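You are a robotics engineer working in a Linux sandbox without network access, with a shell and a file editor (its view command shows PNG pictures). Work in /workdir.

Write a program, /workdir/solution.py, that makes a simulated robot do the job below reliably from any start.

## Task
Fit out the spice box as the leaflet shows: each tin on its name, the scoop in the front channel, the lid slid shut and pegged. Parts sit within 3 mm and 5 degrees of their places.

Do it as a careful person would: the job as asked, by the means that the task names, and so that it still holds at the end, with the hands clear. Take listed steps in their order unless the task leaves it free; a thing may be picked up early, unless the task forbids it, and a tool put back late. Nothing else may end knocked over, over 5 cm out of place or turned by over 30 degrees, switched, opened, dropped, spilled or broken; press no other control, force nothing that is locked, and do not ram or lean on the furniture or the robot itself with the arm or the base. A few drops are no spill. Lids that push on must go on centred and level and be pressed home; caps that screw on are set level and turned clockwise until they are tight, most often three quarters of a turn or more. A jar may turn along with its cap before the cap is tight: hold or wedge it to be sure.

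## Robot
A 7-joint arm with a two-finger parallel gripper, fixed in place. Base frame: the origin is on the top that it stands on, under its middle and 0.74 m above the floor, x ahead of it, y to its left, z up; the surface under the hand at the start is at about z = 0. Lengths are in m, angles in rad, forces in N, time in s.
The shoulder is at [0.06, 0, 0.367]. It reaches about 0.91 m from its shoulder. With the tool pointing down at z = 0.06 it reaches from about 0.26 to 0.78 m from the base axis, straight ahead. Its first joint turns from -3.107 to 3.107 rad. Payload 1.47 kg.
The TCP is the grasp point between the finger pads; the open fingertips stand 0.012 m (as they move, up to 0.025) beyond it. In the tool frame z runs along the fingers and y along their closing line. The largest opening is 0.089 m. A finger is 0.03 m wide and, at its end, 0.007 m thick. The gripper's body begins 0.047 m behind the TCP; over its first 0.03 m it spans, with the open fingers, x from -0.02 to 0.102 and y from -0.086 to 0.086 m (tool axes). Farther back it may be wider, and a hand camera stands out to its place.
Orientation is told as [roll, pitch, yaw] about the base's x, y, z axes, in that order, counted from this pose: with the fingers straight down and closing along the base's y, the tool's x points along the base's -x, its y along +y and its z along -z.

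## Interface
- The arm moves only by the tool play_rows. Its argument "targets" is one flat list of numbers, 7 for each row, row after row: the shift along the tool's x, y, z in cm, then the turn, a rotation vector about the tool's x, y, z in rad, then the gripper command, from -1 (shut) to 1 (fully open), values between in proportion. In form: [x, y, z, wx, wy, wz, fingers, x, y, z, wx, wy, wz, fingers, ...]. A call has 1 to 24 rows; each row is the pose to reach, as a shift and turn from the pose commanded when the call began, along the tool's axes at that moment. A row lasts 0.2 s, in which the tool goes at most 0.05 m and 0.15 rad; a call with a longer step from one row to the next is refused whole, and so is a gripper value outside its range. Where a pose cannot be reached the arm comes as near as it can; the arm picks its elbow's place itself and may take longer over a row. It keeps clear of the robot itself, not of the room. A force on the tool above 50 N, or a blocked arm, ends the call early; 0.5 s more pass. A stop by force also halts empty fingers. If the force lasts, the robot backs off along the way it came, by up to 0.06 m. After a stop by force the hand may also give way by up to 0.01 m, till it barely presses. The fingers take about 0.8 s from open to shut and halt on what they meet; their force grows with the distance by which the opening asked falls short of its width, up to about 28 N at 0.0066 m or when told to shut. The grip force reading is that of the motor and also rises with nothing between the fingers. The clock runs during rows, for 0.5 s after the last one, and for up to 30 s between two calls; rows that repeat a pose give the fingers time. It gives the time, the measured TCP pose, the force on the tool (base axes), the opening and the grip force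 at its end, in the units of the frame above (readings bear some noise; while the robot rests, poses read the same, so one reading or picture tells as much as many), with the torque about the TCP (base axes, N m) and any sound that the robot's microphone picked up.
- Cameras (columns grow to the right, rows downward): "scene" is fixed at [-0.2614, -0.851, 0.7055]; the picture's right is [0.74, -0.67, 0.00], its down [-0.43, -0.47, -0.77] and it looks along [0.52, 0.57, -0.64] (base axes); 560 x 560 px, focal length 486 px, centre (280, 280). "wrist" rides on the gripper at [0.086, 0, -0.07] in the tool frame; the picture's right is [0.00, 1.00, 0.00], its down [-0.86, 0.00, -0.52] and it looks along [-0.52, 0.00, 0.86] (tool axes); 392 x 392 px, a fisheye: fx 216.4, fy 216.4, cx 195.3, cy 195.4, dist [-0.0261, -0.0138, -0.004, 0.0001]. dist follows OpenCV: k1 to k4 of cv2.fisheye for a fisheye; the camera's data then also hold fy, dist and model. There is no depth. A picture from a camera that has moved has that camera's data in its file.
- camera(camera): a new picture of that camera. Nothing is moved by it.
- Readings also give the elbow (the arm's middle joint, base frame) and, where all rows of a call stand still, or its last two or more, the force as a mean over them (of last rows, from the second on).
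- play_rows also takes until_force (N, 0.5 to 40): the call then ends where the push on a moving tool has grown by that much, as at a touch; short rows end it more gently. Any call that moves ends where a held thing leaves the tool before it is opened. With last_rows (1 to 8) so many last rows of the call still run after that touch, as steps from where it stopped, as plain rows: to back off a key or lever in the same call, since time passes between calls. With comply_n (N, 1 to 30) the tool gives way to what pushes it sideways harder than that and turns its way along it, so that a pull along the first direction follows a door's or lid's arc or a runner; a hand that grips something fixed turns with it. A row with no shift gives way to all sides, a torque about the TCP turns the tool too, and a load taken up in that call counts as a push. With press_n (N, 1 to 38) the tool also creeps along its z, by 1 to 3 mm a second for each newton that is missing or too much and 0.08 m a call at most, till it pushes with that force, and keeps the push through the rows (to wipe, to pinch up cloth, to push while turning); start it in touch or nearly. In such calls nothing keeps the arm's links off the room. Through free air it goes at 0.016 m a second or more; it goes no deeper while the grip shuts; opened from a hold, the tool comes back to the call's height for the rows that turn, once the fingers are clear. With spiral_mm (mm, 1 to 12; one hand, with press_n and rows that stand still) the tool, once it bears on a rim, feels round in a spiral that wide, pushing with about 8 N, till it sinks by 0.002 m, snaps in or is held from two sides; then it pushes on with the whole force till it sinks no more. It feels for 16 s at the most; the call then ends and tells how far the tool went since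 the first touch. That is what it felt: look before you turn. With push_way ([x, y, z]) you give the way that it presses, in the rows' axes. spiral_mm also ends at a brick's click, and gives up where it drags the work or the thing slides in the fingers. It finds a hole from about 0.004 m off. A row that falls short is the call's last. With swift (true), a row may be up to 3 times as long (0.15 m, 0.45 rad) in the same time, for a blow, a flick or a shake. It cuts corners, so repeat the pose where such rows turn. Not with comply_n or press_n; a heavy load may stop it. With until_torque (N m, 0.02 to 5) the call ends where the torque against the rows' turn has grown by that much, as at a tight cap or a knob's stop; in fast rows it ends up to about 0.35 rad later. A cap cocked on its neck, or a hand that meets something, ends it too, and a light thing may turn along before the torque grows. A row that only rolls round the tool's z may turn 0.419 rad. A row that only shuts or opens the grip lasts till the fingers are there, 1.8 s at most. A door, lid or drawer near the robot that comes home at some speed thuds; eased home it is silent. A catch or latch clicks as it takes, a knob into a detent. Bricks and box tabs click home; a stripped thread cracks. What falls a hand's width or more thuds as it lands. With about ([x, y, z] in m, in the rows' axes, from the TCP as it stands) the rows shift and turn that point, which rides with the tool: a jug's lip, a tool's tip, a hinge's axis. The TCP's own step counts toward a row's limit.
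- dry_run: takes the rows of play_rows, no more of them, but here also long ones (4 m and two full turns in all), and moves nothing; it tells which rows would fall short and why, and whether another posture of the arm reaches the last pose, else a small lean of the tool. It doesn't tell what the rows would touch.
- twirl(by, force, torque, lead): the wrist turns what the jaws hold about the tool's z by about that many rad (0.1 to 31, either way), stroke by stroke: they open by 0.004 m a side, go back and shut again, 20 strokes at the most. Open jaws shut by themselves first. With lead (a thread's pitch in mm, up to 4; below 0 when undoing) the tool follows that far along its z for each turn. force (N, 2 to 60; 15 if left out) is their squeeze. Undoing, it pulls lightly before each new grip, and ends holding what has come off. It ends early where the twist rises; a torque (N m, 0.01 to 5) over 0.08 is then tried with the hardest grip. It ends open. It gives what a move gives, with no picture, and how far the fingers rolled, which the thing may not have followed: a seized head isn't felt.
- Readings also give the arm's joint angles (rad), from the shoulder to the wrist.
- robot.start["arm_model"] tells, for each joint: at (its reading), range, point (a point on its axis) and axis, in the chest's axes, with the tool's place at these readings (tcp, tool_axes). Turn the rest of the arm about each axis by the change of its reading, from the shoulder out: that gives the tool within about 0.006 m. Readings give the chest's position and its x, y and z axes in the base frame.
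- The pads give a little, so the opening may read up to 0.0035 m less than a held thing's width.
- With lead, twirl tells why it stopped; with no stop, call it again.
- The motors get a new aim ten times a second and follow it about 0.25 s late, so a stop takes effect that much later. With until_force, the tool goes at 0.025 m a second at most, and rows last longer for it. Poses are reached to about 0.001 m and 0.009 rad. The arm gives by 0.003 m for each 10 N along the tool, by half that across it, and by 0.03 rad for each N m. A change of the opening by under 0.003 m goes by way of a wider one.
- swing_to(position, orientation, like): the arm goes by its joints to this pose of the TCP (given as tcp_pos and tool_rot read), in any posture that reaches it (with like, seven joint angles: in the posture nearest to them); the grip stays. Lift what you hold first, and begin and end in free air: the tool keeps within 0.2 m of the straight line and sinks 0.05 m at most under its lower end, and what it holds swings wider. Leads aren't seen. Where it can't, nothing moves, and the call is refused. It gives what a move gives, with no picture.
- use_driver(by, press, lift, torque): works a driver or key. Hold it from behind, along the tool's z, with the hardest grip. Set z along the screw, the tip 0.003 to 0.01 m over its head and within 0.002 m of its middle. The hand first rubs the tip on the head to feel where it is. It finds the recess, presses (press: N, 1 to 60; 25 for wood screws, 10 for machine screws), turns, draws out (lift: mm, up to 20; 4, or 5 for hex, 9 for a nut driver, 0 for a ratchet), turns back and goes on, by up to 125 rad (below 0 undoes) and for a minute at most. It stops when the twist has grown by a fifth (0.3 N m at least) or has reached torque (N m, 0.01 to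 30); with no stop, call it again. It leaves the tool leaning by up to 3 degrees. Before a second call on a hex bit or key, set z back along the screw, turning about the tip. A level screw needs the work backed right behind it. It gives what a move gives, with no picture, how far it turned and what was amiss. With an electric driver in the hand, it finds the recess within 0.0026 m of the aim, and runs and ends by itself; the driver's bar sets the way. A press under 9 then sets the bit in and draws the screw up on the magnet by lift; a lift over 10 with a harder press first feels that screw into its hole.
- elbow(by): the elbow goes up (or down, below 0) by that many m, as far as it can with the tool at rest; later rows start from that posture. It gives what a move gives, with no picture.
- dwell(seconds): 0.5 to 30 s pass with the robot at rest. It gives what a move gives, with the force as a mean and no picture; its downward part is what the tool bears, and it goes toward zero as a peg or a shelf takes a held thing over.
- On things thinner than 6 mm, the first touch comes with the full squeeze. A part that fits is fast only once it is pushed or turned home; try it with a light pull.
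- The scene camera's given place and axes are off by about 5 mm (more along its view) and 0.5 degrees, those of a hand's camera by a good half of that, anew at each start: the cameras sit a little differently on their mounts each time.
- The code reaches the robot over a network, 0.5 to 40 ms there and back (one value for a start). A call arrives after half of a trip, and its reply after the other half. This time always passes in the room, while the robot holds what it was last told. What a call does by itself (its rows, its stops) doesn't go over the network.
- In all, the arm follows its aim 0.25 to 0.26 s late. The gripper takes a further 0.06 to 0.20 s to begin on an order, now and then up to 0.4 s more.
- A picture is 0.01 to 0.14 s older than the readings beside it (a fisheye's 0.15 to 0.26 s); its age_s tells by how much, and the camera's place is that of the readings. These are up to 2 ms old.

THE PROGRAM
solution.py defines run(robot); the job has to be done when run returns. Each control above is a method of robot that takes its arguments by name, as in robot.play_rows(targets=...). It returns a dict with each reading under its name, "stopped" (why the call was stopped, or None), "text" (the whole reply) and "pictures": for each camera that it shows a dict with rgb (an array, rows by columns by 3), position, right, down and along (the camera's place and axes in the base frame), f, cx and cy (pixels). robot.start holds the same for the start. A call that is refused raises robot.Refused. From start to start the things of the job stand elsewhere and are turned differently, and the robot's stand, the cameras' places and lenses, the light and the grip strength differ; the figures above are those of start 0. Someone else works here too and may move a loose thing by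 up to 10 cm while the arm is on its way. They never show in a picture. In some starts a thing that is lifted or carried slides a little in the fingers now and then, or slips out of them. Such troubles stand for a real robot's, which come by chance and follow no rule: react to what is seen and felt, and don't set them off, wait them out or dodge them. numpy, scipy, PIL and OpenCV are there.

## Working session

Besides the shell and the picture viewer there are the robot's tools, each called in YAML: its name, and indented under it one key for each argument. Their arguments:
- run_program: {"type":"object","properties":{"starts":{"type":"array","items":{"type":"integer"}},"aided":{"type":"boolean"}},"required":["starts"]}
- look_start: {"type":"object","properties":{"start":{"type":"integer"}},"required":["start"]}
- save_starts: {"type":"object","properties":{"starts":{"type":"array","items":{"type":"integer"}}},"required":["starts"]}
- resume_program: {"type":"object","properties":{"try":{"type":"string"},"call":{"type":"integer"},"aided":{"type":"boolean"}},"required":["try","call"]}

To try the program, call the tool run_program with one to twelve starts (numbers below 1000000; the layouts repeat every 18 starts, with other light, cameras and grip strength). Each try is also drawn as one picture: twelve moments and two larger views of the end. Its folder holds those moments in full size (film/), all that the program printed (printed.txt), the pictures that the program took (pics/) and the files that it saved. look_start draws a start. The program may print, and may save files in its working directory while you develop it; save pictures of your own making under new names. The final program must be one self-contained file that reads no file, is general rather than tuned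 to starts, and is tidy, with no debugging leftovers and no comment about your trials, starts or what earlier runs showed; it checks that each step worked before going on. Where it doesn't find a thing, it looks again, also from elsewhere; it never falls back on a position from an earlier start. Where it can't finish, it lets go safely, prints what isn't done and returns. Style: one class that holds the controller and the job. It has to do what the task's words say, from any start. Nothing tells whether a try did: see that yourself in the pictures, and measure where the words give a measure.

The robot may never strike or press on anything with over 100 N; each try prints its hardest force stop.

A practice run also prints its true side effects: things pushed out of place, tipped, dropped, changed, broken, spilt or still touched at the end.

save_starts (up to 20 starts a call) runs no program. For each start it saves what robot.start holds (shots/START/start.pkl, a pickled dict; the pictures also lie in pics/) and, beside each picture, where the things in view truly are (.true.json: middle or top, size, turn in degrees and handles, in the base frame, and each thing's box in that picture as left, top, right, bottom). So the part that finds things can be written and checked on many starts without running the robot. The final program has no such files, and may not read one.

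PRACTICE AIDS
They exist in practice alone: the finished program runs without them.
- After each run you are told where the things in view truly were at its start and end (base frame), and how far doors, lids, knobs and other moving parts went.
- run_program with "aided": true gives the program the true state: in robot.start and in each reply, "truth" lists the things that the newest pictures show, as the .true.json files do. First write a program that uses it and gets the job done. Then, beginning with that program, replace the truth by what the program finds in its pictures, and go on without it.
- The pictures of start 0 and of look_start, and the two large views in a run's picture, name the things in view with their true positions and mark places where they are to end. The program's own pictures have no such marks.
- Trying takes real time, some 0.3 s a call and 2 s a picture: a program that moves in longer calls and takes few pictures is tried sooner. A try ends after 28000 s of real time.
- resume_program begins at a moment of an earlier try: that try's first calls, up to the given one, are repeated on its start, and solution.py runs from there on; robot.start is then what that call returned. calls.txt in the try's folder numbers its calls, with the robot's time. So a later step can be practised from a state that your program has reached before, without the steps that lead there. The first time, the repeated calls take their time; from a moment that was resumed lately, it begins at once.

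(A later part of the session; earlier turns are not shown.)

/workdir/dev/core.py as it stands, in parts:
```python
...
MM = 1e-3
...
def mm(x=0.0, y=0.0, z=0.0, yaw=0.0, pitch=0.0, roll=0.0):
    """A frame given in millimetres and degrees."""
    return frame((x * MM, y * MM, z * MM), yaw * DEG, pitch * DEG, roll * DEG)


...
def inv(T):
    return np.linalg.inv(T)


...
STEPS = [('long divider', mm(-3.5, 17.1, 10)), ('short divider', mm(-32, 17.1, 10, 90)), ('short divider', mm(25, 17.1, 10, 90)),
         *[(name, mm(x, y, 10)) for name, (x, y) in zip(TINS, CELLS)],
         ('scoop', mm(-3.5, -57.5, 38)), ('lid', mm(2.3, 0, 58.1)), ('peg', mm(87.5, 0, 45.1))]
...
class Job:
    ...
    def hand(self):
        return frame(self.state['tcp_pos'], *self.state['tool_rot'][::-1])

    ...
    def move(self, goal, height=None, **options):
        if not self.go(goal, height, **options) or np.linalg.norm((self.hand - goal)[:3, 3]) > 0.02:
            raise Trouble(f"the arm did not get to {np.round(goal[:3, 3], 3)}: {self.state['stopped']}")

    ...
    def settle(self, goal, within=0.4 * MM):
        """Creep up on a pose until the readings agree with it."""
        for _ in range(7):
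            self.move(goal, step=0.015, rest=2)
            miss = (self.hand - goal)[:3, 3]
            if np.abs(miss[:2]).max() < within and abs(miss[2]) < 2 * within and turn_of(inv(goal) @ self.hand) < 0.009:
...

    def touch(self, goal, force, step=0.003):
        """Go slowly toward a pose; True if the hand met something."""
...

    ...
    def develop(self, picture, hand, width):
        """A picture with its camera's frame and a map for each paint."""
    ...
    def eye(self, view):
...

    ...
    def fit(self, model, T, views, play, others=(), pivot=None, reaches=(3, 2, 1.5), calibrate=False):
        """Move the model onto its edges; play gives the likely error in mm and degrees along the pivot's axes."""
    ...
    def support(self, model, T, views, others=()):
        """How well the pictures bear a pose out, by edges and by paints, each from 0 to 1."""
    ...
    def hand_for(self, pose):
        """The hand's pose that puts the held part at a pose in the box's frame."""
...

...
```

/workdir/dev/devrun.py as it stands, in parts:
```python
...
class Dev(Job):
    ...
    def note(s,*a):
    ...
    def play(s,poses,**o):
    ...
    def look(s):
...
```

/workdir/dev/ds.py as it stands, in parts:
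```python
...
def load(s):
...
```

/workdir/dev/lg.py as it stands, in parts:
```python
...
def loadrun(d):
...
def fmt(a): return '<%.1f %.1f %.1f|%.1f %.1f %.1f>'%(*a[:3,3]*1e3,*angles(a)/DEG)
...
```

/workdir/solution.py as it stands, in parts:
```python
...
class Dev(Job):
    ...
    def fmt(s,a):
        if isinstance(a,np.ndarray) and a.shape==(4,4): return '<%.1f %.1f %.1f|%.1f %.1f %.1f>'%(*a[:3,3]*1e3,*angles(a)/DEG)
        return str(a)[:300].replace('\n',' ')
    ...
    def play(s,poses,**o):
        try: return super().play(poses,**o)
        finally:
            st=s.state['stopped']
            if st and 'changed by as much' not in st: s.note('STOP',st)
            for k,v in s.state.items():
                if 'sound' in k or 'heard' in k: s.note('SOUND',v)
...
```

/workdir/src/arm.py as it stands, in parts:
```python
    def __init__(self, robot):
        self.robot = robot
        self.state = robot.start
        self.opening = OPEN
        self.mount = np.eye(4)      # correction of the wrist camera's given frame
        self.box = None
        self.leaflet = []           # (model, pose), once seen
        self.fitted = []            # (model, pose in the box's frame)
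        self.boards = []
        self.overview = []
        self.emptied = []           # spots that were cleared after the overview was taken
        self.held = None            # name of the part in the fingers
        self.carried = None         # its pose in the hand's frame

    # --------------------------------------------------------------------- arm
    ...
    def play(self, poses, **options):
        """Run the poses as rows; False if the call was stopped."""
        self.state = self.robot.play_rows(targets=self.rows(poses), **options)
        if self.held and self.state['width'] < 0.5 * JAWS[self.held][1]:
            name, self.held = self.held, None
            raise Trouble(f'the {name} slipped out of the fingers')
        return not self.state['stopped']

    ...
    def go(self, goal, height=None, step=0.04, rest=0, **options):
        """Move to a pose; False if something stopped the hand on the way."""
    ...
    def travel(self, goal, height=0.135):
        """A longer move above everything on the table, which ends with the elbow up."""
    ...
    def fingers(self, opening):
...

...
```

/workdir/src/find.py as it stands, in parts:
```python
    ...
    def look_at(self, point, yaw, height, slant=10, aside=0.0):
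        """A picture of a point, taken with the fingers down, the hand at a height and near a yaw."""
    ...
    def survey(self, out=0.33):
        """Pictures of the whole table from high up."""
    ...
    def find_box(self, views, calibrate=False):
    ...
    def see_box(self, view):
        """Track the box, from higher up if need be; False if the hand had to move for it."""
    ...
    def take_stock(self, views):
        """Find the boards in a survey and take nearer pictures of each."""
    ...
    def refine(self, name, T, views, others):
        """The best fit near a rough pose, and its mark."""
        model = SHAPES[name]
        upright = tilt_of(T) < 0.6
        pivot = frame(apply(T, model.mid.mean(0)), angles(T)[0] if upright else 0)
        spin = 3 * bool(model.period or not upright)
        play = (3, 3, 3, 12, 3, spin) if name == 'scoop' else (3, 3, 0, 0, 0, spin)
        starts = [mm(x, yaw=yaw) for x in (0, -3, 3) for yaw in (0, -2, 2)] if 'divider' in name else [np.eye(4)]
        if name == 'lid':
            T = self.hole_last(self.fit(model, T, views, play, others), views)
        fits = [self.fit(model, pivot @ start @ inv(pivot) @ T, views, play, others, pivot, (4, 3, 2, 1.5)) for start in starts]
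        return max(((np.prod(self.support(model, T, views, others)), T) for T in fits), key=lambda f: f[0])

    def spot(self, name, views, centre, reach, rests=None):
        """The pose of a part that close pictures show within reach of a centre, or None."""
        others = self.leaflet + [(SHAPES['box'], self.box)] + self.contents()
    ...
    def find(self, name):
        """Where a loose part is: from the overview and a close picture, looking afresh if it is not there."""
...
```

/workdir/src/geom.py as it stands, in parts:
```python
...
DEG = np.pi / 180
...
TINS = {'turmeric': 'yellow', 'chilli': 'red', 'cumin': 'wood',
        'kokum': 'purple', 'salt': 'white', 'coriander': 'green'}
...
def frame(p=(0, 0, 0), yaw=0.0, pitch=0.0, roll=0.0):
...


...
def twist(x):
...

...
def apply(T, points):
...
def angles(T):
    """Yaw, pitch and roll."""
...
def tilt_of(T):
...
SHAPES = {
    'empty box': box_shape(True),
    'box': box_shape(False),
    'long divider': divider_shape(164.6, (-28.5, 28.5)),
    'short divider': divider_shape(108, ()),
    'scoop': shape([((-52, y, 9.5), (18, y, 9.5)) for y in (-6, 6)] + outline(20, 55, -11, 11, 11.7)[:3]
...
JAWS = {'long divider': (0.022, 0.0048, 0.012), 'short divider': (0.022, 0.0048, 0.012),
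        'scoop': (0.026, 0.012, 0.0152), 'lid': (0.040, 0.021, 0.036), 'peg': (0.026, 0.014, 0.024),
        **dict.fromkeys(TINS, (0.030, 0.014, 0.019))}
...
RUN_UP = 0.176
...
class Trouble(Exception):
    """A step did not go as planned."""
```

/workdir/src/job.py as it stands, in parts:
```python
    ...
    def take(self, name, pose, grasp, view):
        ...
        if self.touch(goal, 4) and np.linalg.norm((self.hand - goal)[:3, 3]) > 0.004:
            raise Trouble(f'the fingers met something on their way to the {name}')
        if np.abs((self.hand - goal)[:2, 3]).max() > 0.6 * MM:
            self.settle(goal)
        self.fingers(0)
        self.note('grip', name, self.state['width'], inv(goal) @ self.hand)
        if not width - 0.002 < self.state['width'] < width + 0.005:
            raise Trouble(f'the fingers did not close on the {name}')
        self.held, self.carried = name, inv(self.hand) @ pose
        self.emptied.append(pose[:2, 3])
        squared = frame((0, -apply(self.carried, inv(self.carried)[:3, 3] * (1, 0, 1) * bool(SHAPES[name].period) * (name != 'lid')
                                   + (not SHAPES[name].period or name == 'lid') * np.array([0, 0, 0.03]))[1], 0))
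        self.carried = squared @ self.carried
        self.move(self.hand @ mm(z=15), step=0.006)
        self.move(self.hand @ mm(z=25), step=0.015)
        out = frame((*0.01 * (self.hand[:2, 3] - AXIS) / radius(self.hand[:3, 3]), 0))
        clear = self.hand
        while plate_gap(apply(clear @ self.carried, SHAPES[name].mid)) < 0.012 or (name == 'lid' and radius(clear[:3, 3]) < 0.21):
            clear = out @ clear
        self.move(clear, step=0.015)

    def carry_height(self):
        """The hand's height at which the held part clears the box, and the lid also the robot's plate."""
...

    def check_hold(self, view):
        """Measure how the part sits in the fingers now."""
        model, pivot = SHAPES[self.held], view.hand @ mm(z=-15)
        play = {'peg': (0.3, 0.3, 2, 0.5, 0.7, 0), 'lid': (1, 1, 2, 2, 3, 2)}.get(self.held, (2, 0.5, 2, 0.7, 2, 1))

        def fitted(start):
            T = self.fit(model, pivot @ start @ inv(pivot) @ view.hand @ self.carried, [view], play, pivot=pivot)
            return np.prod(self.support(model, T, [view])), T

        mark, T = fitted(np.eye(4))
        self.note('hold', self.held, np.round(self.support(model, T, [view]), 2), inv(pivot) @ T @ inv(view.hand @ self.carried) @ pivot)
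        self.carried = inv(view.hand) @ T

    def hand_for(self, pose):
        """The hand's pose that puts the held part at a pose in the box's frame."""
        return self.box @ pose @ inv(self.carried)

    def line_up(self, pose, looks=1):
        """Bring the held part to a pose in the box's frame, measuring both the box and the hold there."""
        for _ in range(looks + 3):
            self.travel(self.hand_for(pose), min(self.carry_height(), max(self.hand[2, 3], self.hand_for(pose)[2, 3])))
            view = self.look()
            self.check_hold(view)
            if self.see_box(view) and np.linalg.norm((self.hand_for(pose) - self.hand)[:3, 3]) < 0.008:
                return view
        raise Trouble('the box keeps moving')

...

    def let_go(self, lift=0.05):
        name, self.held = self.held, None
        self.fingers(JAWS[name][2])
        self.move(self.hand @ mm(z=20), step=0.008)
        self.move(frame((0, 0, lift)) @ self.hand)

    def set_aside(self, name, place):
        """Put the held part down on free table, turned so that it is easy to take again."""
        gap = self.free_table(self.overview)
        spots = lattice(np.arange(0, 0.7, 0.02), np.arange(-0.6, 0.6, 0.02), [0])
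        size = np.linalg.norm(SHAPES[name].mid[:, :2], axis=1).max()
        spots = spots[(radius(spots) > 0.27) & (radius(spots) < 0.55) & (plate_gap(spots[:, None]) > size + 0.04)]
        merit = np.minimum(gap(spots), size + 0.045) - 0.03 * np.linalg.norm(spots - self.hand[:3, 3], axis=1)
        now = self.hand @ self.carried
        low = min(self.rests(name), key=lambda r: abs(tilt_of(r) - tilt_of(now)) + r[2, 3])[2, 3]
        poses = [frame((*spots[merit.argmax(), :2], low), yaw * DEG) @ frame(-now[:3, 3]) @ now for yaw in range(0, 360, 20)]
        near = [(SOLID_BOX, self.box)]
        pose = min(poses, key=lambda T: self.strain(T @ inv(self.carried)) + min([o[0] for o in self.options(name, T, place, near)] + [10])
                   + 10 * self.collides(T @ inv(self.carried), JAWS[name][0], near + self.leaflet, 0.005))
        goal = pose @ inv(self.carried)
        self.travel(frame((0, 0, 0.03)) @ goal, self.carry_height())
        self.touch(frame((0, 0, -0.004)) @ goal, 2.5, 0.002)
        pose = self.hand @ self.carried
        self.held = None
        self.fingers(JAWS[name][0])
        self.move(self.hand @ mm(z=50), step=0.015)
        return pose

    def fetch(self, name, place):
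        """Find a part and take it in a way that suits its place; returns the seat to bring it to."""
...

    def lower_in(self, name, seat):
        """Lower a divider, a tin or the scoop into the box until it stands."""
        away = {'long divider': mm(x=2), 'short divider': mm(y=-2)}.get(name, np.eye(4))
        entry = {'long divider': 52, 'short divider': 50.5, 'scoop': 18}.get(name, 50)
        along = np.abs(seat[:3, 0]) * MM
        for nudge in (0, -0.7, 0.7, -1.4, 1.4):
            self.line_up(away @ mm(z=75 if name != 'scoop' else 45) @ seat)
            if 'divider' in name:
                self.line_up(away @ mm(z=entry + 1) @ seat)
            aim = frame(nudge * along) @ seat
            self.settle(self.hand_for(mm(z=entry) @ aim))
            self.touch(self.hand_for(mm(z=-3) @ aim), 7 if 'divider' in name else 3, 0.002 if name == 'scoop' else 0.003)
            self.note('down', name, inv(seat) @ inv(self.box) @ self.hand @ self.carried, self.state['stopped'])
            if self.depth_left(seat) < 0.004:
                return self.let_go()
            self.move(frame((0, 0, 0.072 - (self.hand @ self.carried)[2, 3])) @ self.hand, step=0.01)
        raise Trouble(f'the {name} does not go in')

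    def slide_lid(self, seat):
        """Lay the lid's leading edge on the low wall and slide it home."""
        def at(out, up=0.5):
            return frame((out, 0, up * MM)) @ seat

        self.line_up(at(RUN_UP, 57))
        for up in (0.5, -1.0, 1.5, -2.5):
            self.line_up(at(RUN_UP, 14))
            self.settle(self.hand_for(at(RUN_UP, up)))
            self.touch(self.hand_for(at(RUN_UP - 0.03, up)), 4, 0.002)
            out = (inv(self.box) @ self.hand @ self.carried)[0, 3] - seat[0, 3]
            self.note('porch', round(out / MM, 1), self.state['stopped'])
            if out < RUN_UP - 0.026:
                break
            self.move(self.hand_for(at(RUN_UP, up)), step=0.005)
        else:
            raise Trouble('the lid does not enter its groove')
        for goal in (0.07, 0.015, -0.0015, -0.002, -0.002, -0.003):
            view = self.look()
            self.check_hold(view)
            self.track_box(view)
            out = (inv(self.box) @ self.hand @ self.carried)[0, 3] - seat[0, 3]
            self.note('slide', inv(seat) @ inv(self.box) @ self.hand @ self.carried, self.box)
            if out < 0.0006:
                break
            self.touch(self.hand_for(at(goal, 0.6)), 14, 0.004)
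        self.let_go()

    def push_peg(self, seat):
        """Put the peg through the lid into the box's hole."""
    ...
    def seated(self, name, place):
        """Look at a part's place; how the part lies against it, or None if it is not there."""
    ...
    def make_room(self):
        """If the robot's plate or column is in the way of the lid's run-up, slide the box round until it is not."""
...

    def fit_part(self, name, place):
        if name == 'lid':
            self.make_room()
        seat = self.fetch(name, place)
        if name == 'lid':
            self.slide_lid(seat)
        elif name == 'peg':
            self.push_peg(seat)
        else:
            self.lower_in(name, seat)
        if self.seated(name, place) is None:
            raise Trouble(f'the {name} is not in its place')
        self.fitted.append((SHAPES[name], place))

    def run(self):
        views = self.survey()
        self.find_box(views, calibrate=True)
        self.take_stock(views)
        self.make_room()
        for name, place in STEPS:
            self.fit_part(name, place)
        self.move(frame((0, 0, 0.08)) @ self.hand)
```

View /workdir/v/a.png

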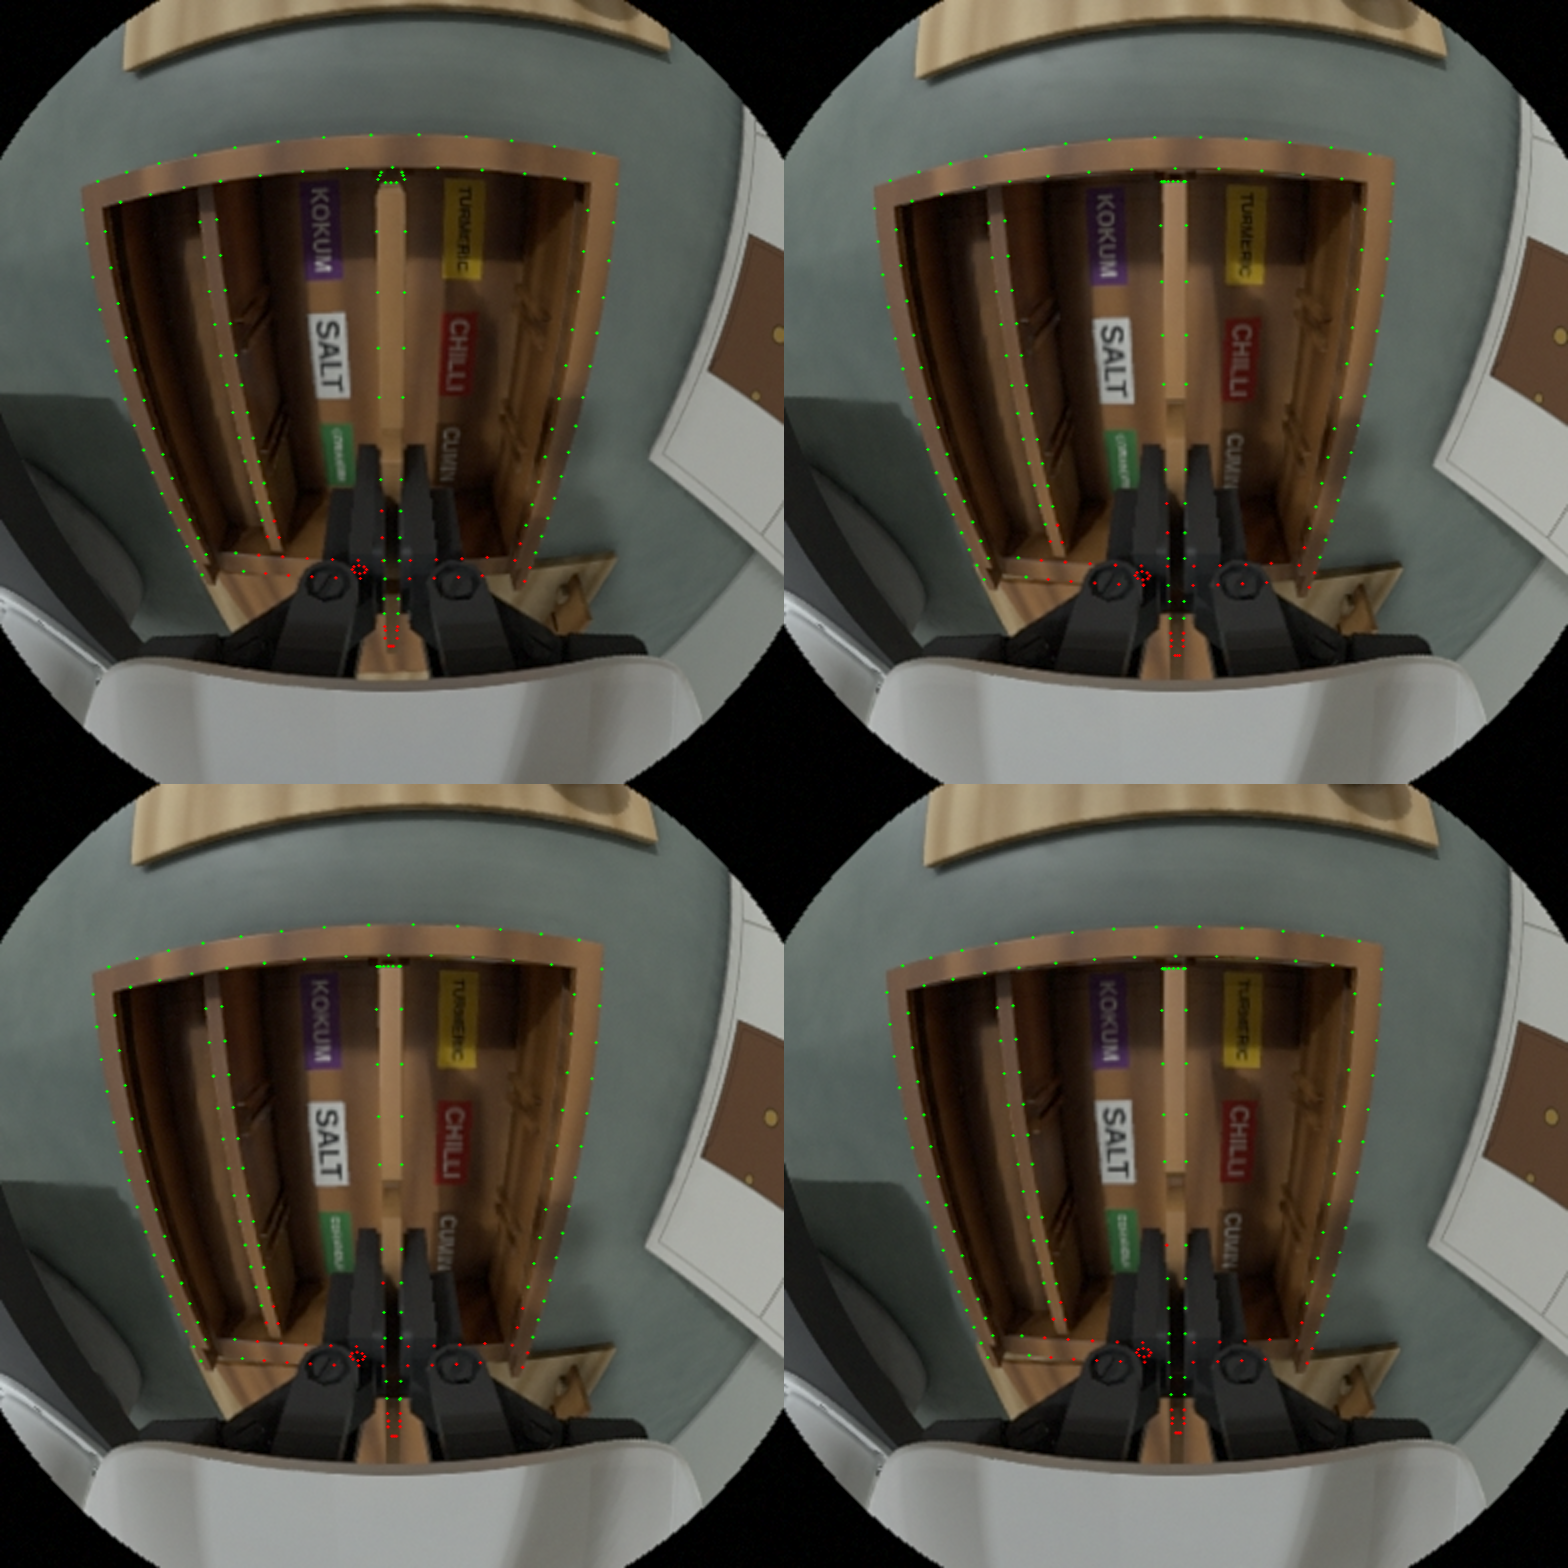

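```bash
cd /workdir && python - <<'EOF'
exec(open('/workdir/dev/lg.py').read())
J,L=loadrun('013_start9')
for i in range(14,25):
    l=L[i]; t={x['name']:x for x in l['truth']}
    d=t['long divider']; b=t['spice box']
    c=L[min(i+1,len(L)-1)]['carried']
    print(i,d['centre'],d['yaw'],d['tilt'],d['foot_top_z'],'| box',b['centre'],b['yaw'],'| est',fmt(l['hand']@c) if c is not None else '')
EOF
cat runs/013_start9/printed.txt | head -30; sed -n 55,110p runs/013_start9/calls.txt | tr '\n' ';'
```

```text
14 [0.41, -0.097, 0.032] -90.0 0 [0.01, 0.054] | box [0.313, 0.196, 0.035] -88.0 | est <410.5 -98.3 69.2|89.9 0.1 -0.1>
15 [0.33, 0.195, 0.108] 92.0 0 [0.086, 0.13] | box [0.313, 0.196, 0.035] -88.0 | est <329.9 197.0 86.9|-87.8 0.3 -0.1>
16 [0.329, 0.196, 0.084] 91.0 0 [0.062, 0.106] | box [0.313, 0.196, 0.035] -88.0 | est <328.5 199.0 63.2|-88.6 1.9 0.0>
17 [0.33, 0.194, 0.108] 92.0 17 [0.063, 0.153] | box [0.313, 0.196, 0.035] -88.0 | est <329.4 193.7 83.7|-87.3 -4.5 -0.1>
18 [0.33, 0.194, 0.087] 92.0 13 [0.047, 0.127] | box [0.313, 0.196, 0.035] -88.0 | est <329.2 195.9 61.5|-88.1 -0.3 -0.2>
19 [0.33, 0.194, 0.11] 91.0 14 [0.068, 0.151] | box [0.313, 0.196, 0.035] -88.0 | est <329.6 195.9 83.6|-88.0 -0.0 -0.1>
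20 [0.33, 0.195, 0.09] 91.0 14 [0.048, 0.132] | box [0.313, 0.196, 0.035] -88.0 | est <330.0 196.4 62.4|-88.0 -0.4 0.1>
21 [0.33, 0.197, 0.112] 91.0 17 [0.067, 0.156] | box [0.313, 0.196, 0.035] -88.0 | est <329.5 198.3 84.1|-88.4 -0.1 0.2>
22 [0.329, 0.194, 0.09] 91.0 17 [0.045, 0.135] | box [0.313, 0.196, 0.035] -88.0 | est <329.2 196.0 61.5|-88.0 0.1 0.0>
23 [0.329, 0.195, 0.114] 91.0 17 [0.069, 0.159] | box [0.313, 0.196, 0.035] -88.0 | est <329.1 196.7 85.0|-88.5 -0.1 -0.2>
24 [0.329, 0.194, 0.093] 92.0 17 [0.048, 0.138] | box [0.313, 0.196, 0.035] -88.0 | est <329.0 195.8 63.9|-87.9 0.0 0.1>
EXC Trouble('the long divider does not go in')
fitted 0
55 87.8 s play_rows;56 88.7 s play_rows;57 89.8 s play_rows;58 90.8 s play_rows;59 91.8 s play_rows;60 92.8 s play_rows;61 93.5 s play_rows;62 98.0 s play_rows;63 102.1 s play_rows;64 103.2 s dwell;65 103.2 s camera;66 104.0 s play_rows;67 105.1 s dwell;68 105.1 s camera;69 106.5 s play_rows;70 107.5 s play_rows;71 110.6 s play_rows;72 111.5 s play_rows;73 112.8 s play_rows;74 113.5 s play_rows;75 114.6 s dwell;76 114.6 s camera;77 115.6 s play_rows;78 116.7 s dwell;79 116.7 s camera;80 118.1 s play_rows;81 120.9 s play_rows;82 121.8 s play_rows;83 123.1 s play_rows;84 123.8 s play_rows;85 124.9 s dwell;86 124.9 s camera;87 125.8 s play_rows;88 126.9 s dwell;89 126.9 s camera;90 128.2 s play_rows;91 131.5 s play_rows;92 132.4 s play_rows;93 133.9 s play_rows;94 134.6 s play_rows;95 135.7 s dwell;96 135.7 s camera;97 136.6 s play_rows;98 137.7 s dwell;99 137.7 s camera;100 138.9 s play_rows;101 140.1 s play_rows;102 141.2 s play_rows;103 144.6 s play_rows;104 145.4 s play_rows;105 147.0 s play_rows;106 147.7 s play_rows;107 148.8 s dwell;108 148.8 s camera;109 149.6 s play_rows;110 150.7 s dwell;
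```

```bash
cd /workdir && cp solution.py dev/sol_013.py && cat > dev/exp1.py <<'EOF'
def run(robot):
    J=Dev(robot); L=pickle.load(open('/workdir/runs/013_start9/log.pkl','rb'))
    J.box,J.mount,J.carried,J.held,J.opening=L[16]['box'],L[16]['mount'],L[15]['carried'],'long divider',0
    seat=STEPS[0][1]
    def rel(): return inv(seat)@inv(J.box)@J.hand@J.carried
    def ft():
        R=J.box[:3,:3].T
        return np.round(R@np.array(J.state.get('mean force',J.state['ft_force'])),2), np.round(R@np.array(J.state['ft_torque']),3)
    def truth():
        J.look(); t={x['name']:x for x in J.log[-1]['truth']}; d=t['long divider']
        J.note('truth',d['centre'],d['tilt'],d['foot_top_z'],t['spice box']['centre'],t['spice box']['yaw'])
    try:
        J.move(J.hand_for(mm(-25,0,75)@seat),rest=2); truth()
        J.move(J.hand_for(mm(25,0,75)@seat),rest=2); truth()
        J.move(J.hand_for(mm(3,0,75)@seat)); J.move(J.hand_for(mm(3,0,52)@seat))
        for k in range(4):
            J.play([J.hand]*4); J.note('still',*ft())
        print(J.state['text'])
        for dx,f in ((4,0.6),(3.3,0.8),(2.6,1.0),(2,1.0),(1.5,1.0),(1,1),(0.5,1),(0,1),(-0.5,1),(-1,1),(-1.5,1),(-2,1)):
            J.settle(J.hand_for(mm(dx,0,51)@seat),0.3*MM); a=rel(); f0=ft()
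            met=J.touch(J.hand_for(mm(dx,0,43)@seat),f,0.001)
            J.note('try',dx,f,a,met,rel(),*f0,*ft())
            if dx in (4,2,0): truth()
            J.move(J.hand_for(mm(dx,0,52)@seat),step=0.003)
        truth()
        J.settle(J.hand_for(mm(1,0,51)@seat),0.3*MM)
    except Exception as e:
        J.lines.append(traceback.format_exc())
    open('notes.txt','w').write('\n'.join(J.lines)+'\n'); pickle.dump(J.log,open('log.pkl','wb'))
EOF
cat dev/core.py dev/devrun.py dev/exp1.py > solution.py; python -m py_compile solution.py
```

```text
(no output)
```

resume_program:
  try: "013_start9"
  call: 65
  aided: true

```text
start 9: the program ran to its end; ended at 221 s after 110 calls; force stops 0; side effects: sp long is still touched; picture: runs/014_start9/film.png
truly, at the start (base frame, m): spice box middle [0.313, 0.196, 0.035], turned -88.0 degrees; long divider middle [0.41, -0.097, 0.032], turned -90.0 degrees; short divider middle [0.47, -0.028, 0.032], turned -90.0 degrees; short divider middle [0.47, -0.168, 0.032], turned -90.0 degrees; turmeric tin middle [0.309, 0.484, 0.033], turned -69.0 degrees; chilli tin middle [0.4, 0.41, 0.033], turned -87.0 degrees; cumin tin middle [0.302, 0.566, 0.033], turned -78.0 degrees; kokum tin middle [0.394, 0.491, 0.033], turned -96.0 degrees; salt tin middle [0.299, 0.412, 0.033], turned -1.0 degrees; coriander tin middle [0.387, 0.573, 0.033], turned -105.0 degrees; spice scoop middle [0.224, 0.477, 0.022], turned -85.0 degrees; sliding lid middle [0.29, -0.054, 0.024], turned 97.0 degrees; lid peg middle [0.265, -0.207, 0.029], turned -90.0 degrees; divider board middle [0.345, -0.097, 0.016], turned -90.0 degrees; spice box leaflet middle [0.606, 0.334, 0.133], turned -95.0 degrees
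truly, at the end (base frame, m): spice box middle [0.313, 0.196, 0.035], turned -88.0 degrees; long divider middle [0.329, 0.196, 0.082], turned 92.0 degrees; short divider middle [0.47, -0.028, 0.032], turned -90.0 degrees; turmeric tin middle [0.309, 0.484, 0.033], turned -69.0 degrees; chilli tin middle [0.4, 0.41, 0.033], turned -87.0 degrees; cumin tin middle [0.302, 0.566, 0.033], turned -78.0 degrees; kokum tin middle [0.394, 0.491, 0.033], turned -96.0 degrees; salt tin middle [0.299, 0.412, 0.033], turned -1.0 degrees; coriander tin middle [0.387, 0.573, 0.033], turned -105.0 degrees; spice scoop middle [0.224, 0.477, 0.022], turned -85.0 degrees; sliding lid middle [0.29, -0.054, 0.024], turned 97.0 degrees; lid peg middle [0.265, -0.207, 0.029], turned -90.0 degrees; spice box leaflet middle [0.606, 0.334, 0.133], turned -95.0 degrees; tin board middle [0.319, 0.485, 0.008], turned -85.0 degrees; divider board middle [0.345, -0.097, 0.016], turned -90.0 degrees
t: 114.8
tcp_pos: [0.3297, 0.1954, 0.1116]
tool_rot: [0.005, 0.005, -1.537]
ft_force: [-0.1, 0.5, -0.6]
mean force: [0.09, -0.21, -0.2]
ft_torque: [0.01, -0.04, 0.01]
width: 0.0045
finger_force: 22.5
joint angles: [0.218, 0.065, 0.393, 2.749, -0.072, 0.326, -0.927]
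elbow: [0.1222, 0.0349, 0.6544]
joints allow a turn about the tool's z of: [4.014, -2.967]
chest position: [0.0002, -0.0, 0.3669]
chest axes: [[1.0, 0.0, 0.0], [0.0, 1.0, 0.0], [0.0, 0.0, 1.0]]
```

```bash
cd /workdir && cat runs/014_start9/notes.txt
```

```text
  105 v0 truth [0.328, 0.224, 0.106] 0 [0.084, 0.129] [0.313, 0.196, 0.035] -88.0
  108 v1 truth [0.331, 0.172, 0.107] 0 [0.085, 0.129] [0.313, 0.196, 0.035] -88.0
  111 v1 still [-0.05 -0.09 -0.28] [-0.019  0.021 -0.04 ]
  112 v1 still [ 0.14  0.19 -0.35] [-0.002 -0.06  -0.01 ]
  114 v1 still [-0.1   0.01 -0.17] [ 0.001  0.02  -0.01 ]
  115 v1 still [ 0.21  0.08 -0.2 ] [0.04  0.009 0.01 ]
  122 v1 try 4 0.6 <4.2 -0.0 50.8|-0.1 -0.1 -0.2> True <4.2 0.3 48.1|-0.1 0.1 0.2> [ 0.08 -0.11 -0.34] [ 0.04  -0.011 -0.02 ] [-0.09 -0.02 -0.1 ] [-0.009  0.03   0.   ]
  124 v2 truth [0.33, 0.194, 0.08] 0 [0.058, 0.102] [0.313, 0.196, 0.035] -88.0
  133 v2 try 3.3 0.8 <3.6 -0.3 50.8|0.2 0.0 -0.0> True <4.5 1.0 47.8|0.2 0.0 0.1> [-0.02 -0.03 -0.3 ] [-0.01  0.01  0.02] [ 0.08  0.23 -0.13] [ 0.008 -0.05  -0.02 ]
  137 v2 try 2.6 1.0 <2.7 -0.1 51.3|-0.4 0.1 -0.0> True <2.7 0.2 47.5|0.2 -0.1 0.0> [ 0.11  0.05 -0.52] [0.021 0.029 0.01 ] [ 0.05 -0.33  0.45] [ 0.009 -0.04   0.01 ]
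  144 v2 try 2 1.0 <2.2 0.1 51.1|-0.1 0.1 0.2> True <2.2 0.7 47.8|-0.1 0.1 0.2> [-0.14 -0.07 -0.09] [ 0.029 -0.031  0.01 ] [ 0.05 -0.    0.03] [ 0.009 -0.04   0.03 ]
  145 v3 truth [0.33, 0.196, 0.08] 0 [0.057, 0.102] [0.313, 0.196, 0.035] -88.0
  157 v3 try 1.5 1.0 <1.8 1.0 50.8|-0.1 0.1 0.2> True <0.8 0.3 47.7|-0.1 0.1 0.2> [-0.16  0.03 -0.18] [ 0.03  -0.011  0.02 ] [-0.13  0.2   0.03] [ 0.03  -0.001  0.   ]
  168 v3 try 1 1 <0.4 -0.2 50.6|-0.1 0.2 -0.2> True <1.1 -0.1 47.6|-0.1 0.1 -0.2> [ 0.28 -0.21 -0.3 ] [-0.01  0.01 -0.01] [0.06 0.26 0.23] [ 0.009 -0.04   0.01 ]
  179 v3 try 0.5 1 <0.9 0.2 51.1|0.0 0.2 -0.1> True <0.9 -0.3 47.7|0.0 0.2 -0.1> [ 0.16  0.24 -0.25] [ 0.009 -0.04   0.   ] [ 0.01  0.09 -0.16] [ 0.01  0.01 -0.01]
  184 v3 try 0 1 <-0.4 -0.0 51.4|0.0 0.2 -0.1> True <-0.0 -0.1 47.8|-0.1 0.1 -0.1> [ 0.02 -0.13 -0.49] [-0.04   0.011  0.03 ] [ 0.13 -0.35  0.2 ] [-0.002 -0.05   0.   ]
  186 v4 truth [0.329, 0.198, 0.08] 0 [0.058, 0.102] [0.313, 0.196, 0.035] -88.0
  197 v4 try -0.5 1 <-1.3 -0.1 51.5|-0.4 0.1 -0.3> True <-0.7 0.2 47.4|-0.1 0.0 -0.0> [ 0.13 -0.23 -0.2 ] [ 0.02  -0.001  0.   ] [0.13 0.04 0.13] [ 0.01 -0.01 -0.02]
  201 v4 try -1 1 <-1.0 0.3 51.3|-0.1 0.1 -0.0> True <-1.1 0.1 47.5|0.0 0.0 -0.0> [ 0.27  0.07 -0.18] [-0.029  0.021 -0.01 ] [-0.38 -0.26  0.07] [ 0.01 -0.    0.03]
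  206 v4 try -1.5 1 <-0.9 0.1 51.0|0.0 -0.4 0.2> True <-1.0 -0.1 47.4|-0.0 0.0 -0.0> [ 0.06  0.17 -0.27] [ 0.039 -0.021 -0.02 ] [0.06 0.1  0.1 ] [-0.01 -0.01 -0.01]
  211 v4 try -2 1 <-2.0 -0.2 51.1|0.0 0.0 -0.0> False <-2.2 0.5 43.1|0.0 0.0 -0.0> [-0.07 -0.25 -0.63] [0.   0.   0.05] [-0.09  0.01 -0.1 ] [-0.02   0.001  0.06 ]
  213 v5 truth [0.329, 0.2, 0.084] 0 [0.061, 0.106] [0.313, 0.196, 0.035] -88.0
```

```bash
cd /workdir && python - <<'EOF'
import re
p='src/job.py'; s=open(p).read()

a=s.index("        self.held, self.carried = name, inv(self.hand) @ pose\n")
b=s.index("        self.move(self.hand @ mm(z=15), step=0.006)")
s=s[:a]+'''        # The pads centre and square the part, so only the hand's miss along their faces counts.
        miss = inv(goal) @ self.hand
        self.held, self.last_seen = name, None
        self.gripped = self.carried = inv(grasp @ frame(miss[:3, 3] * (1, 0, 1), pitch=angles(miss)[1]))
        self.emptied.append(pose[:2, 3])
'''+s[b:]

a=s.index("    def check_hold(self, view):"); b=s.index("    def hand_for(self, pose):")
s=s[:a]+'''    def check_hold(self, view):
        """Measure how the part sits in the fingers now; it may have slid or swung between the pads."""
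        model, pivot = SHAPES[self.held], view.hand @ mm(z=-18)
        play = {'peg': (0.3, 0.3, 2, 0.5, 0.7, 0), 'lid': (1, 1, 2, 2, 3, 2)}.get(self.held, (2, 0.5, 2, 0.7, 3, 1))

        def fitted(start):
            T = self.fit(model, pivot @ start @ inv(pivot) @ view.hand @ self.gripped, [view], play, pivot=pivot)
            return self.support(model, T, [view])[0], inv(view.hand) @ T

        mark, self.carried = fitted(np.eye(4))
        slid = max((fitted(mm(x, 0, z, pitch=pitch)) for x in (0, -3, 3) for z in (0, -3, -6, 3) for pitch in (0, -5, 5, -11, 11)),
                   key=lambda f: f[0])
        self.note('hold', self.held, round(mark, 2), mm(z=18) @ self.carried @ inv(self.gripped) @ mm(z=-18),
                  round(slid[0], 2), mm(z=18) @ slid[1] @ inv(self.gripped) @ mm(z=-18))
        if slid[0] > mark + 0.15:
            self.gripped = self.carried = slid[1]

'''+s[b:]

a=s.index("    def line_up(self, pose, looks=1):"); b=s.index("    def let_go(self")
s=s[:a]+'''    def held_pose(self):
        """The held part's pose in the box's frame."""
        return inv(self.box) @ self.hand @ self.carried

    def line_up(self, pose):
        """Bring the held part to a pose in the box's frame, measuring both the box and the hold there."""
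        for _ in range(4):
            self.travel(self.hand_for(pose), min(self.carry_height(), max(self.hand[2, 3], self.hand_for(pose)[2, 3])))
            view = self.look()
            if 'divider' not in self.held:
                self.check_hold(view)
            if self.see_box(view) and np.linalg.norm((self.hand_for(pose) - self.hand)[:3, 3]) < 0.008:
                return
        raise Trouble('the box keeps moving')

    def depth_left(self, seat):
        return self.held_pose()[2, 3] - seat[2, 3]

'''+s[b:]

s=s.replace('''        name, self.held = self.held, None
        self.fingers(JAWS[name][2])
''','''        name, self.held, self.last_seen = self.held, None, (self.hand @ self.carried)[:3, 3]
        self.fingers(JAWS[name][2])
''')
s=s.replace('''        self.touch(frame((0, 0, -0.004)) @ goal, 2.5, 0.002)
        pose = self.hand @ self.carried
        self.held = None
''','''        self.touch(frame((0, 0, -0.012)) @ goal, 5 if 'divider' in name else 2, 0.002)
        pose = self.hand @ self.carried
        self.held, self.last_seen = None, pose[:3, 3]
''')

a=s.index("    def lower_in(self, name, seat):"); b=s.index("    def slide_lid(self, seat):")
s=s[:a]+'''    def feel_down(self, seat, depth, step):
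        """Lower the held part to within a depth of its seat; where it catches, try a few steps to each side."""
        ring_out = [(0, 1), (0, -1), (1, 0), (-1, 0), (1, 1), (-1, -1), (-1, 1), (1, -1), (0, 2), (0, -2), (2, 0), (-2, 0)]
        aim, lowest = seat, 1.0
        while True:
            self.touch(self.hand_for(frame((0, 0, depth - 0.007)) @ aim), 1.2, 0.002)
            left = self.depth_left(seat)
            self.note('down', self.held, inv(seat) @ self.held_pose())
            if left < depth:
                return aim
            if left < lowest - 0.002:
                lowest, centre, nudges = left, aim, list(ring_out)
            if not nudges:
                raise Trouble(f'the {self.held} does not go in')
            aim = mm(*step * seat[:2, :2] @ nudges.pop(0)) @ centre
            self.move(frame((0, 0, 0.0025)) @ self.hand)
            self.settle(self.hand_for(frame((0, 0, left + 0.0025)) @ aim))

    def gauge(self, name, seat):
        """Feel how a divider sits in the fingers, against the low wall and the high wall that it goes between."""
        way, reach, low, gap = {'long divider': ((-1, 0, 0), 82.3, 58, 0.75), 'short divider': ((0, 1, 0), 54, 54, 0.55)}[name]
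        way = np.array(way, float)

        def at(shift, z):
            return self.hand_for(mm(*way * shift + (0, 0, z - 10)) @ seat)

        def correct(change):
            self.carried = inv(self.hand) @ self.box @ change @ self.held_pose()

        def drop(shift, z):
            """How much lower than thought the divider hangs where it comes down on a wall's top."""
            self.move(at(shift, 10 + self.depth_left(seat) / MM), step=0.01)
            if not self.touch(at(shift, z - 15), 1.0, 0.002):
                raise Trouble(f"the {name} did not meet the box's wall")
            return 10 + self.depth_left(seat) / MM - z

        for _ in range(3):
            back = drop(-10, low)
            if abs(back) < 1.2:
                break
            self.move(frame((0, 0, 0.03)) @ self.hand, step=0.01)
            front = drop(7, 69)
            middle = frame(self.held_pose()[:3, 3])
            correct(mm(z=-(front + back) / 2) @ middle @ twist(np.r_[0, 0, 0, np.cross((0, 0, 1), way) * (front - back) / (2 * reach - 8)]) @ inv(middle))
            self.note('gauge', round(back, 1), round(front, 1))
            self.move(at(7, 82), step=0.01)
        self.move(at(-10, low + 3))
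        self.move(at(-5, low + 3), step=0.002, until_force=1.0) if False else None
        if not self.touch(at(8, low + 3), 0.7, 0.001):
            raise Trouble(f"the {name} did not meet the box's wall")
        shift = gap - (self.held_pose() - seat)[:3, 3] @ way / MM
        self.note('wall', round(back, 1), round(shift, 1))
        correct(mm(*way * shift))
        self.settle(at(0, low + 3))

    def slot_in(self, name, seat):
        """Put a divider down between its ribs."""
        self.line_up(mm(z=78) @ seat)
        self.gauge(name, seat)
        aim = self.feel_down(seat, 0.032 if name == 'long divider' else 0.016, 0.7)
        for force in (4, 8, 12):
            self.touch(self.hand_for(mm(z=-3) @ aim), force)
            self.note('home', inv(seat) @ self.held_pose())
            if self.depth_left(seat) < 0.002:
                return self.let_go()
        raise Trouble(f'the {name} does not go down')

    def lower_in(self, name, seat):
        """Lower a tin or the scoop into the box until it stands."""
        self.line_up(mm(z=75 if name in TINS else 45) @ seat)
        self.settle(self.hand_for(mm(z=50 if name in TINS else 19) @ seat), 0.6 * MM)
        self.feel_down(seat, 0.004, 1.5 if name in TINS else 0.8)
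        self.let_go()

'''+s[b:]
s=s.replace("        self.move(at(-5, low + 3), step=0.002, until_force=1.0) if False else None\n","")
s=s.replace("(inv(self.box) @ self.hand @ self.carried)[0, 3]","self.held_pose()[0, 3]").replace("inv(self.box) @ self.hand @ self.carried, ","self.held_pose(), ")

a=s.index("    def fit_part(self, name, place):")
s=s[:a]+'''    def fit_part(self, name, place):
        if name == 'lid':
            self.make_room()
        seat = self.fetch(name, place)
        if name == 'lid':
            self.slide_lid(seat)
        elif name == 'peg':
            self.push_peg(seat)
        elif 'divider' in name:
            self.slot_in(name, seat)
        else:
            self.lower_in(name, seat)
        if self.seated(name, place) is None:
            raise Trouble(f'the {name} is not in its place')
        self.fitted.append((SHAPES[name], place))
        self.last_seen = None

    def recover(self, place):
        """Draw the hand back and empty it."""
        if self.held == 'lid' and self.held_pose()[2, 3] < 0.066 and np.abs(self.held_pose()[:2, 3] / (0.19, 0.02)).max() < 1:
            self.touch(self.box @ frame((RUN_UP + 0.002 - self.held_pose()[0, 3], 0, 0)) @ inv(self.box) @ self.hand, 14, 0.004)
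        if not self.held and self.hand[2, 3] < 0.11:
            self.fingers(self.state['width'] + 0.006 if self.opening == 0 else self.opening)
        self.go(frame((0, 0, max(0.0, 0.135 - self.hand[2, 3]))) @ self.hand, step=0.012)
        if self.held:
            self.set_aside(self.held, place)

    def prepare(self):
        views = self.survey()
        self.find_box(views, calibrate=True)
        self.take_stock(views)
        self.make_room()

    def persist(self, action, place=None, tries=5):
        """Do one step, starting it afresh after a mishap; True once it has worked."""
        for _ in range(tries):
            try:
                action()
                return True
            except (Trouble, self.robot.Refused) as trouble:
                print(f'Mishap: {trouble}.')
                self.note('TROUBLE', trouble)
            for _ in range(2):
                try:
                    self.recover(place)
                    break
                except (Trouble, self.robot.Refused) as trouble:
                    print(f'Mishap: {trouble}.')
                    self.note('TROUBLE', trouble)
        return False

    def run(self):
        if self.fitted or self.persist(self.prepare):
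            for name, place in STEPS[len(self.fitted):]:
                self.checkpoint()
                if not self.persist(lambda: self.fit_part(name, place), place):
                    break
        self.go(frame((0, 0, 0.08)) @ self.hand)
        left = [name for name, _ in STEPS[len(self.fitted):]]
        print('Not done: ' + ', '.join(left) + '.' if left else 'The spice box is fitted out, shut and pegged.')
'''
open(p,'w').write(s)

p='src/arm.py'; s=open(p).read()
s=s.replace("        self.carried = None         # its pose in the hand's frame\n","""        self.gripped = None         # its pose in the hand's frame, as taken
        self.carried = None         # the same as last measured
        self.last_seen = None       # where the part of this step left the fingers
""")
s=s.replace("""            name, self.held = self.held, None
            raise""","""            name, self.held, self.last_seen = self.held, None, self.hand[:3, 3] * (1, 1, 0)
            raise""")
open(p,'w').write(s)

p='src/find.py'; s=open(p).read()
s=s.replace("""        model = SHAPES[name]
        for again in range(3):
""","""        model = SHAPES[name]
        if self.last_seen is not None:
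            point, self.last_seen = self.last_seen, None
            wide = self.look_at(point, angles(self.hand)[0], 0.18)
            self.see_box(wide)
            T = self.spot(name, [wide], point, 0.13)
            if T is not None:
                view = self.look_at(apply(T, model.mid.mean(0)), angles(self.hand)[0], 0.19 if name == 'lid' else 0.15)
                T = self.spot(name, [view], T[:2, 3], 0.025)
            if T is not None:
                return T, view
        for again in range(3):
""")
open(p,'w').write(s)
EOF
cat > dev/devrun.py <<'EOF'

import pickle, traceback, os
class Proxy:
    def __init__(s,r): s._r=r; s.n=0; s.start=r.start; s.Refused=r.Refused
    def __getattr__(s,k):
        f=getattr(s._r,k)
        def g(**a):
            s.n+=1; return f(**a)
        return g
class Dev(Job):
    def __init__(s,robot):
        super().__init__(Proxy(robot)); s.log=[]; s.lines=[]; s.points={}; s.lost=0
    def fmt(s,a):
        if isinstance(a,np.ndarray) and a.shape==(4,4): return '<%.1f %.1f %.1f|%.1f %.1f %.1f>'%(*a[:3,3]*1e3,*angles(a)/DEG)
        return str(a)[:300].replace('\n',' ')
    def note(s,*a):
        s.lines.append('%4.0f c%d v%d '%(s.state['t'],s.robot.n,len(s.log)-1)+' '.join(s.fmt(x) for x in a))
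        if a[0]=='TROUBLE':
            s.checkpoint(); s.lost+=1
            if s.lost>=GIVE_UP: raise KeyboardInterrupt
    def checkpoint(s):
        s.points[s.robot.n]=dict({k:getattr(s,k) for k in 'opening mount box boards emptied held gripped carried last_seen'.split()},
            leaf=[T for _,T in s.leaflet],nfit=len(s.fitted),over=[v.src for v in s.overview])
        s.points[s.robot.n]['emptied']=list(s.emptied)
        s.note('POINT',len(s.fitted))
        if len(s.fitted)>=STOP_AT: raise KeyboardInterrupt
    def restore(s,run,call):
        P=pickle.load(open(f'/workdir/runs/{run}/points.pkl','rb'))[call]
        for k,v in P.items():
            if hasattr(s,k): setattr(s,k,v)
        s.leaflet=[(SHAPES['leaflet'],T) for T in P['leaf']]; s.fitted=[(SHAPES[n],T) for n,T in STEPS[:P['nfit']]]
        s.overview=[s.dev(l) for l in P['over']]; s.robot.n=call
    def dev(s,l):
        v=s.develop(l['pic'],l['hand'],l['width']); v.src=l; return v
    def play(s,poses,**o):
        try: return super().play(poses,**o)
        finally:
            st=s.state['stopped']
            if st and 'changed by as much' not in st: s.note('STOP',st,s.hand)
            for k,v in s.state.items():
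                if 'sound' in k or 'heard' in k: s.note('SOUND',v)
    def look(s):
        s.state=s.robot.dwell(seconds=0.6); r=s.robot.camera(camera='wrist'); pic=r['pictures']['wrist']
        s.log.append(dict(pic=pic,hand=s.hand,width=s.state['width'],q=s.state['joint angles'],truth=r.get('truth'),held=s.held,carried=s.carried,gripped=s.gripped,box=s.box,mount=s.mount,nfit=len(s.fitted),t=s.state['t']))
        if s.held and r.get('truth'):
            ts=[t for t in r['truth'] if s.held in t['name'] and (s.held!='lid' or 'peg' not in t['name'])]
            if ts:
                t=min(ts,key=lambda t:np.linalg.norm(np.array(t['centre'])-s.hand[:3,3])); E=s.hand@s.gripped
                c=apply(E,np.array([0,0,t['size'][2]/2]))
                s.note('truth',np.round(s.hand[:3,:3].T@(np.array(t['centre'])-c)*1e3,1),'tilt',t['tilt'],'exp %.0f'%(tilt_of(E)/DEG),'w %.1f'%(s.state['width']*1e3))
        return s.dev(s.log[-1])
GIVE_UP=5; STOP_AT=99; RESUME=None
def run(robot):
    J=Dev(robot)
    try:
        if RESUME:
            J.restore(*RESUME)
            if J.held or J.last_seen is not None or J.hand[2,3]<0.11: J.recover(STEPS[len(J.fitted)][1])
        J.run()
    except KeyboardInterrupt: pass
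    except Exception as e:
        J.lines.append(traceback.format_exc()); print('EXC',repr(e)[:200])
    print('fitted',len(J.fitted))
    open('notes.txt','w').write('\n'.join(J.lines)+'\n'); pickle.dump(J.log,open('log.pkl','wb')); pickle.dump(J.points,open('points.pkl','wb'))
EOF
cat > build.sh <<'EOF'
#!/bin/bash
cd /workdir
{ cat src/geom.py; printf '\n\nclass Job:\n    """The robot'"'"'s controller and the job that it does."""\n\n'; cat src/arm.py; echo; cat src/see.py; echo; cat src/find.py; echo; cat src/job.py; } > dev/core.py
{ cat dev/core.py dev/devrun.py; echo "$1"; } > solution.py
python -m py_compile solution.py
EOF
./build.sh "GIVE_UP=3"
```

```text
(no output)
```

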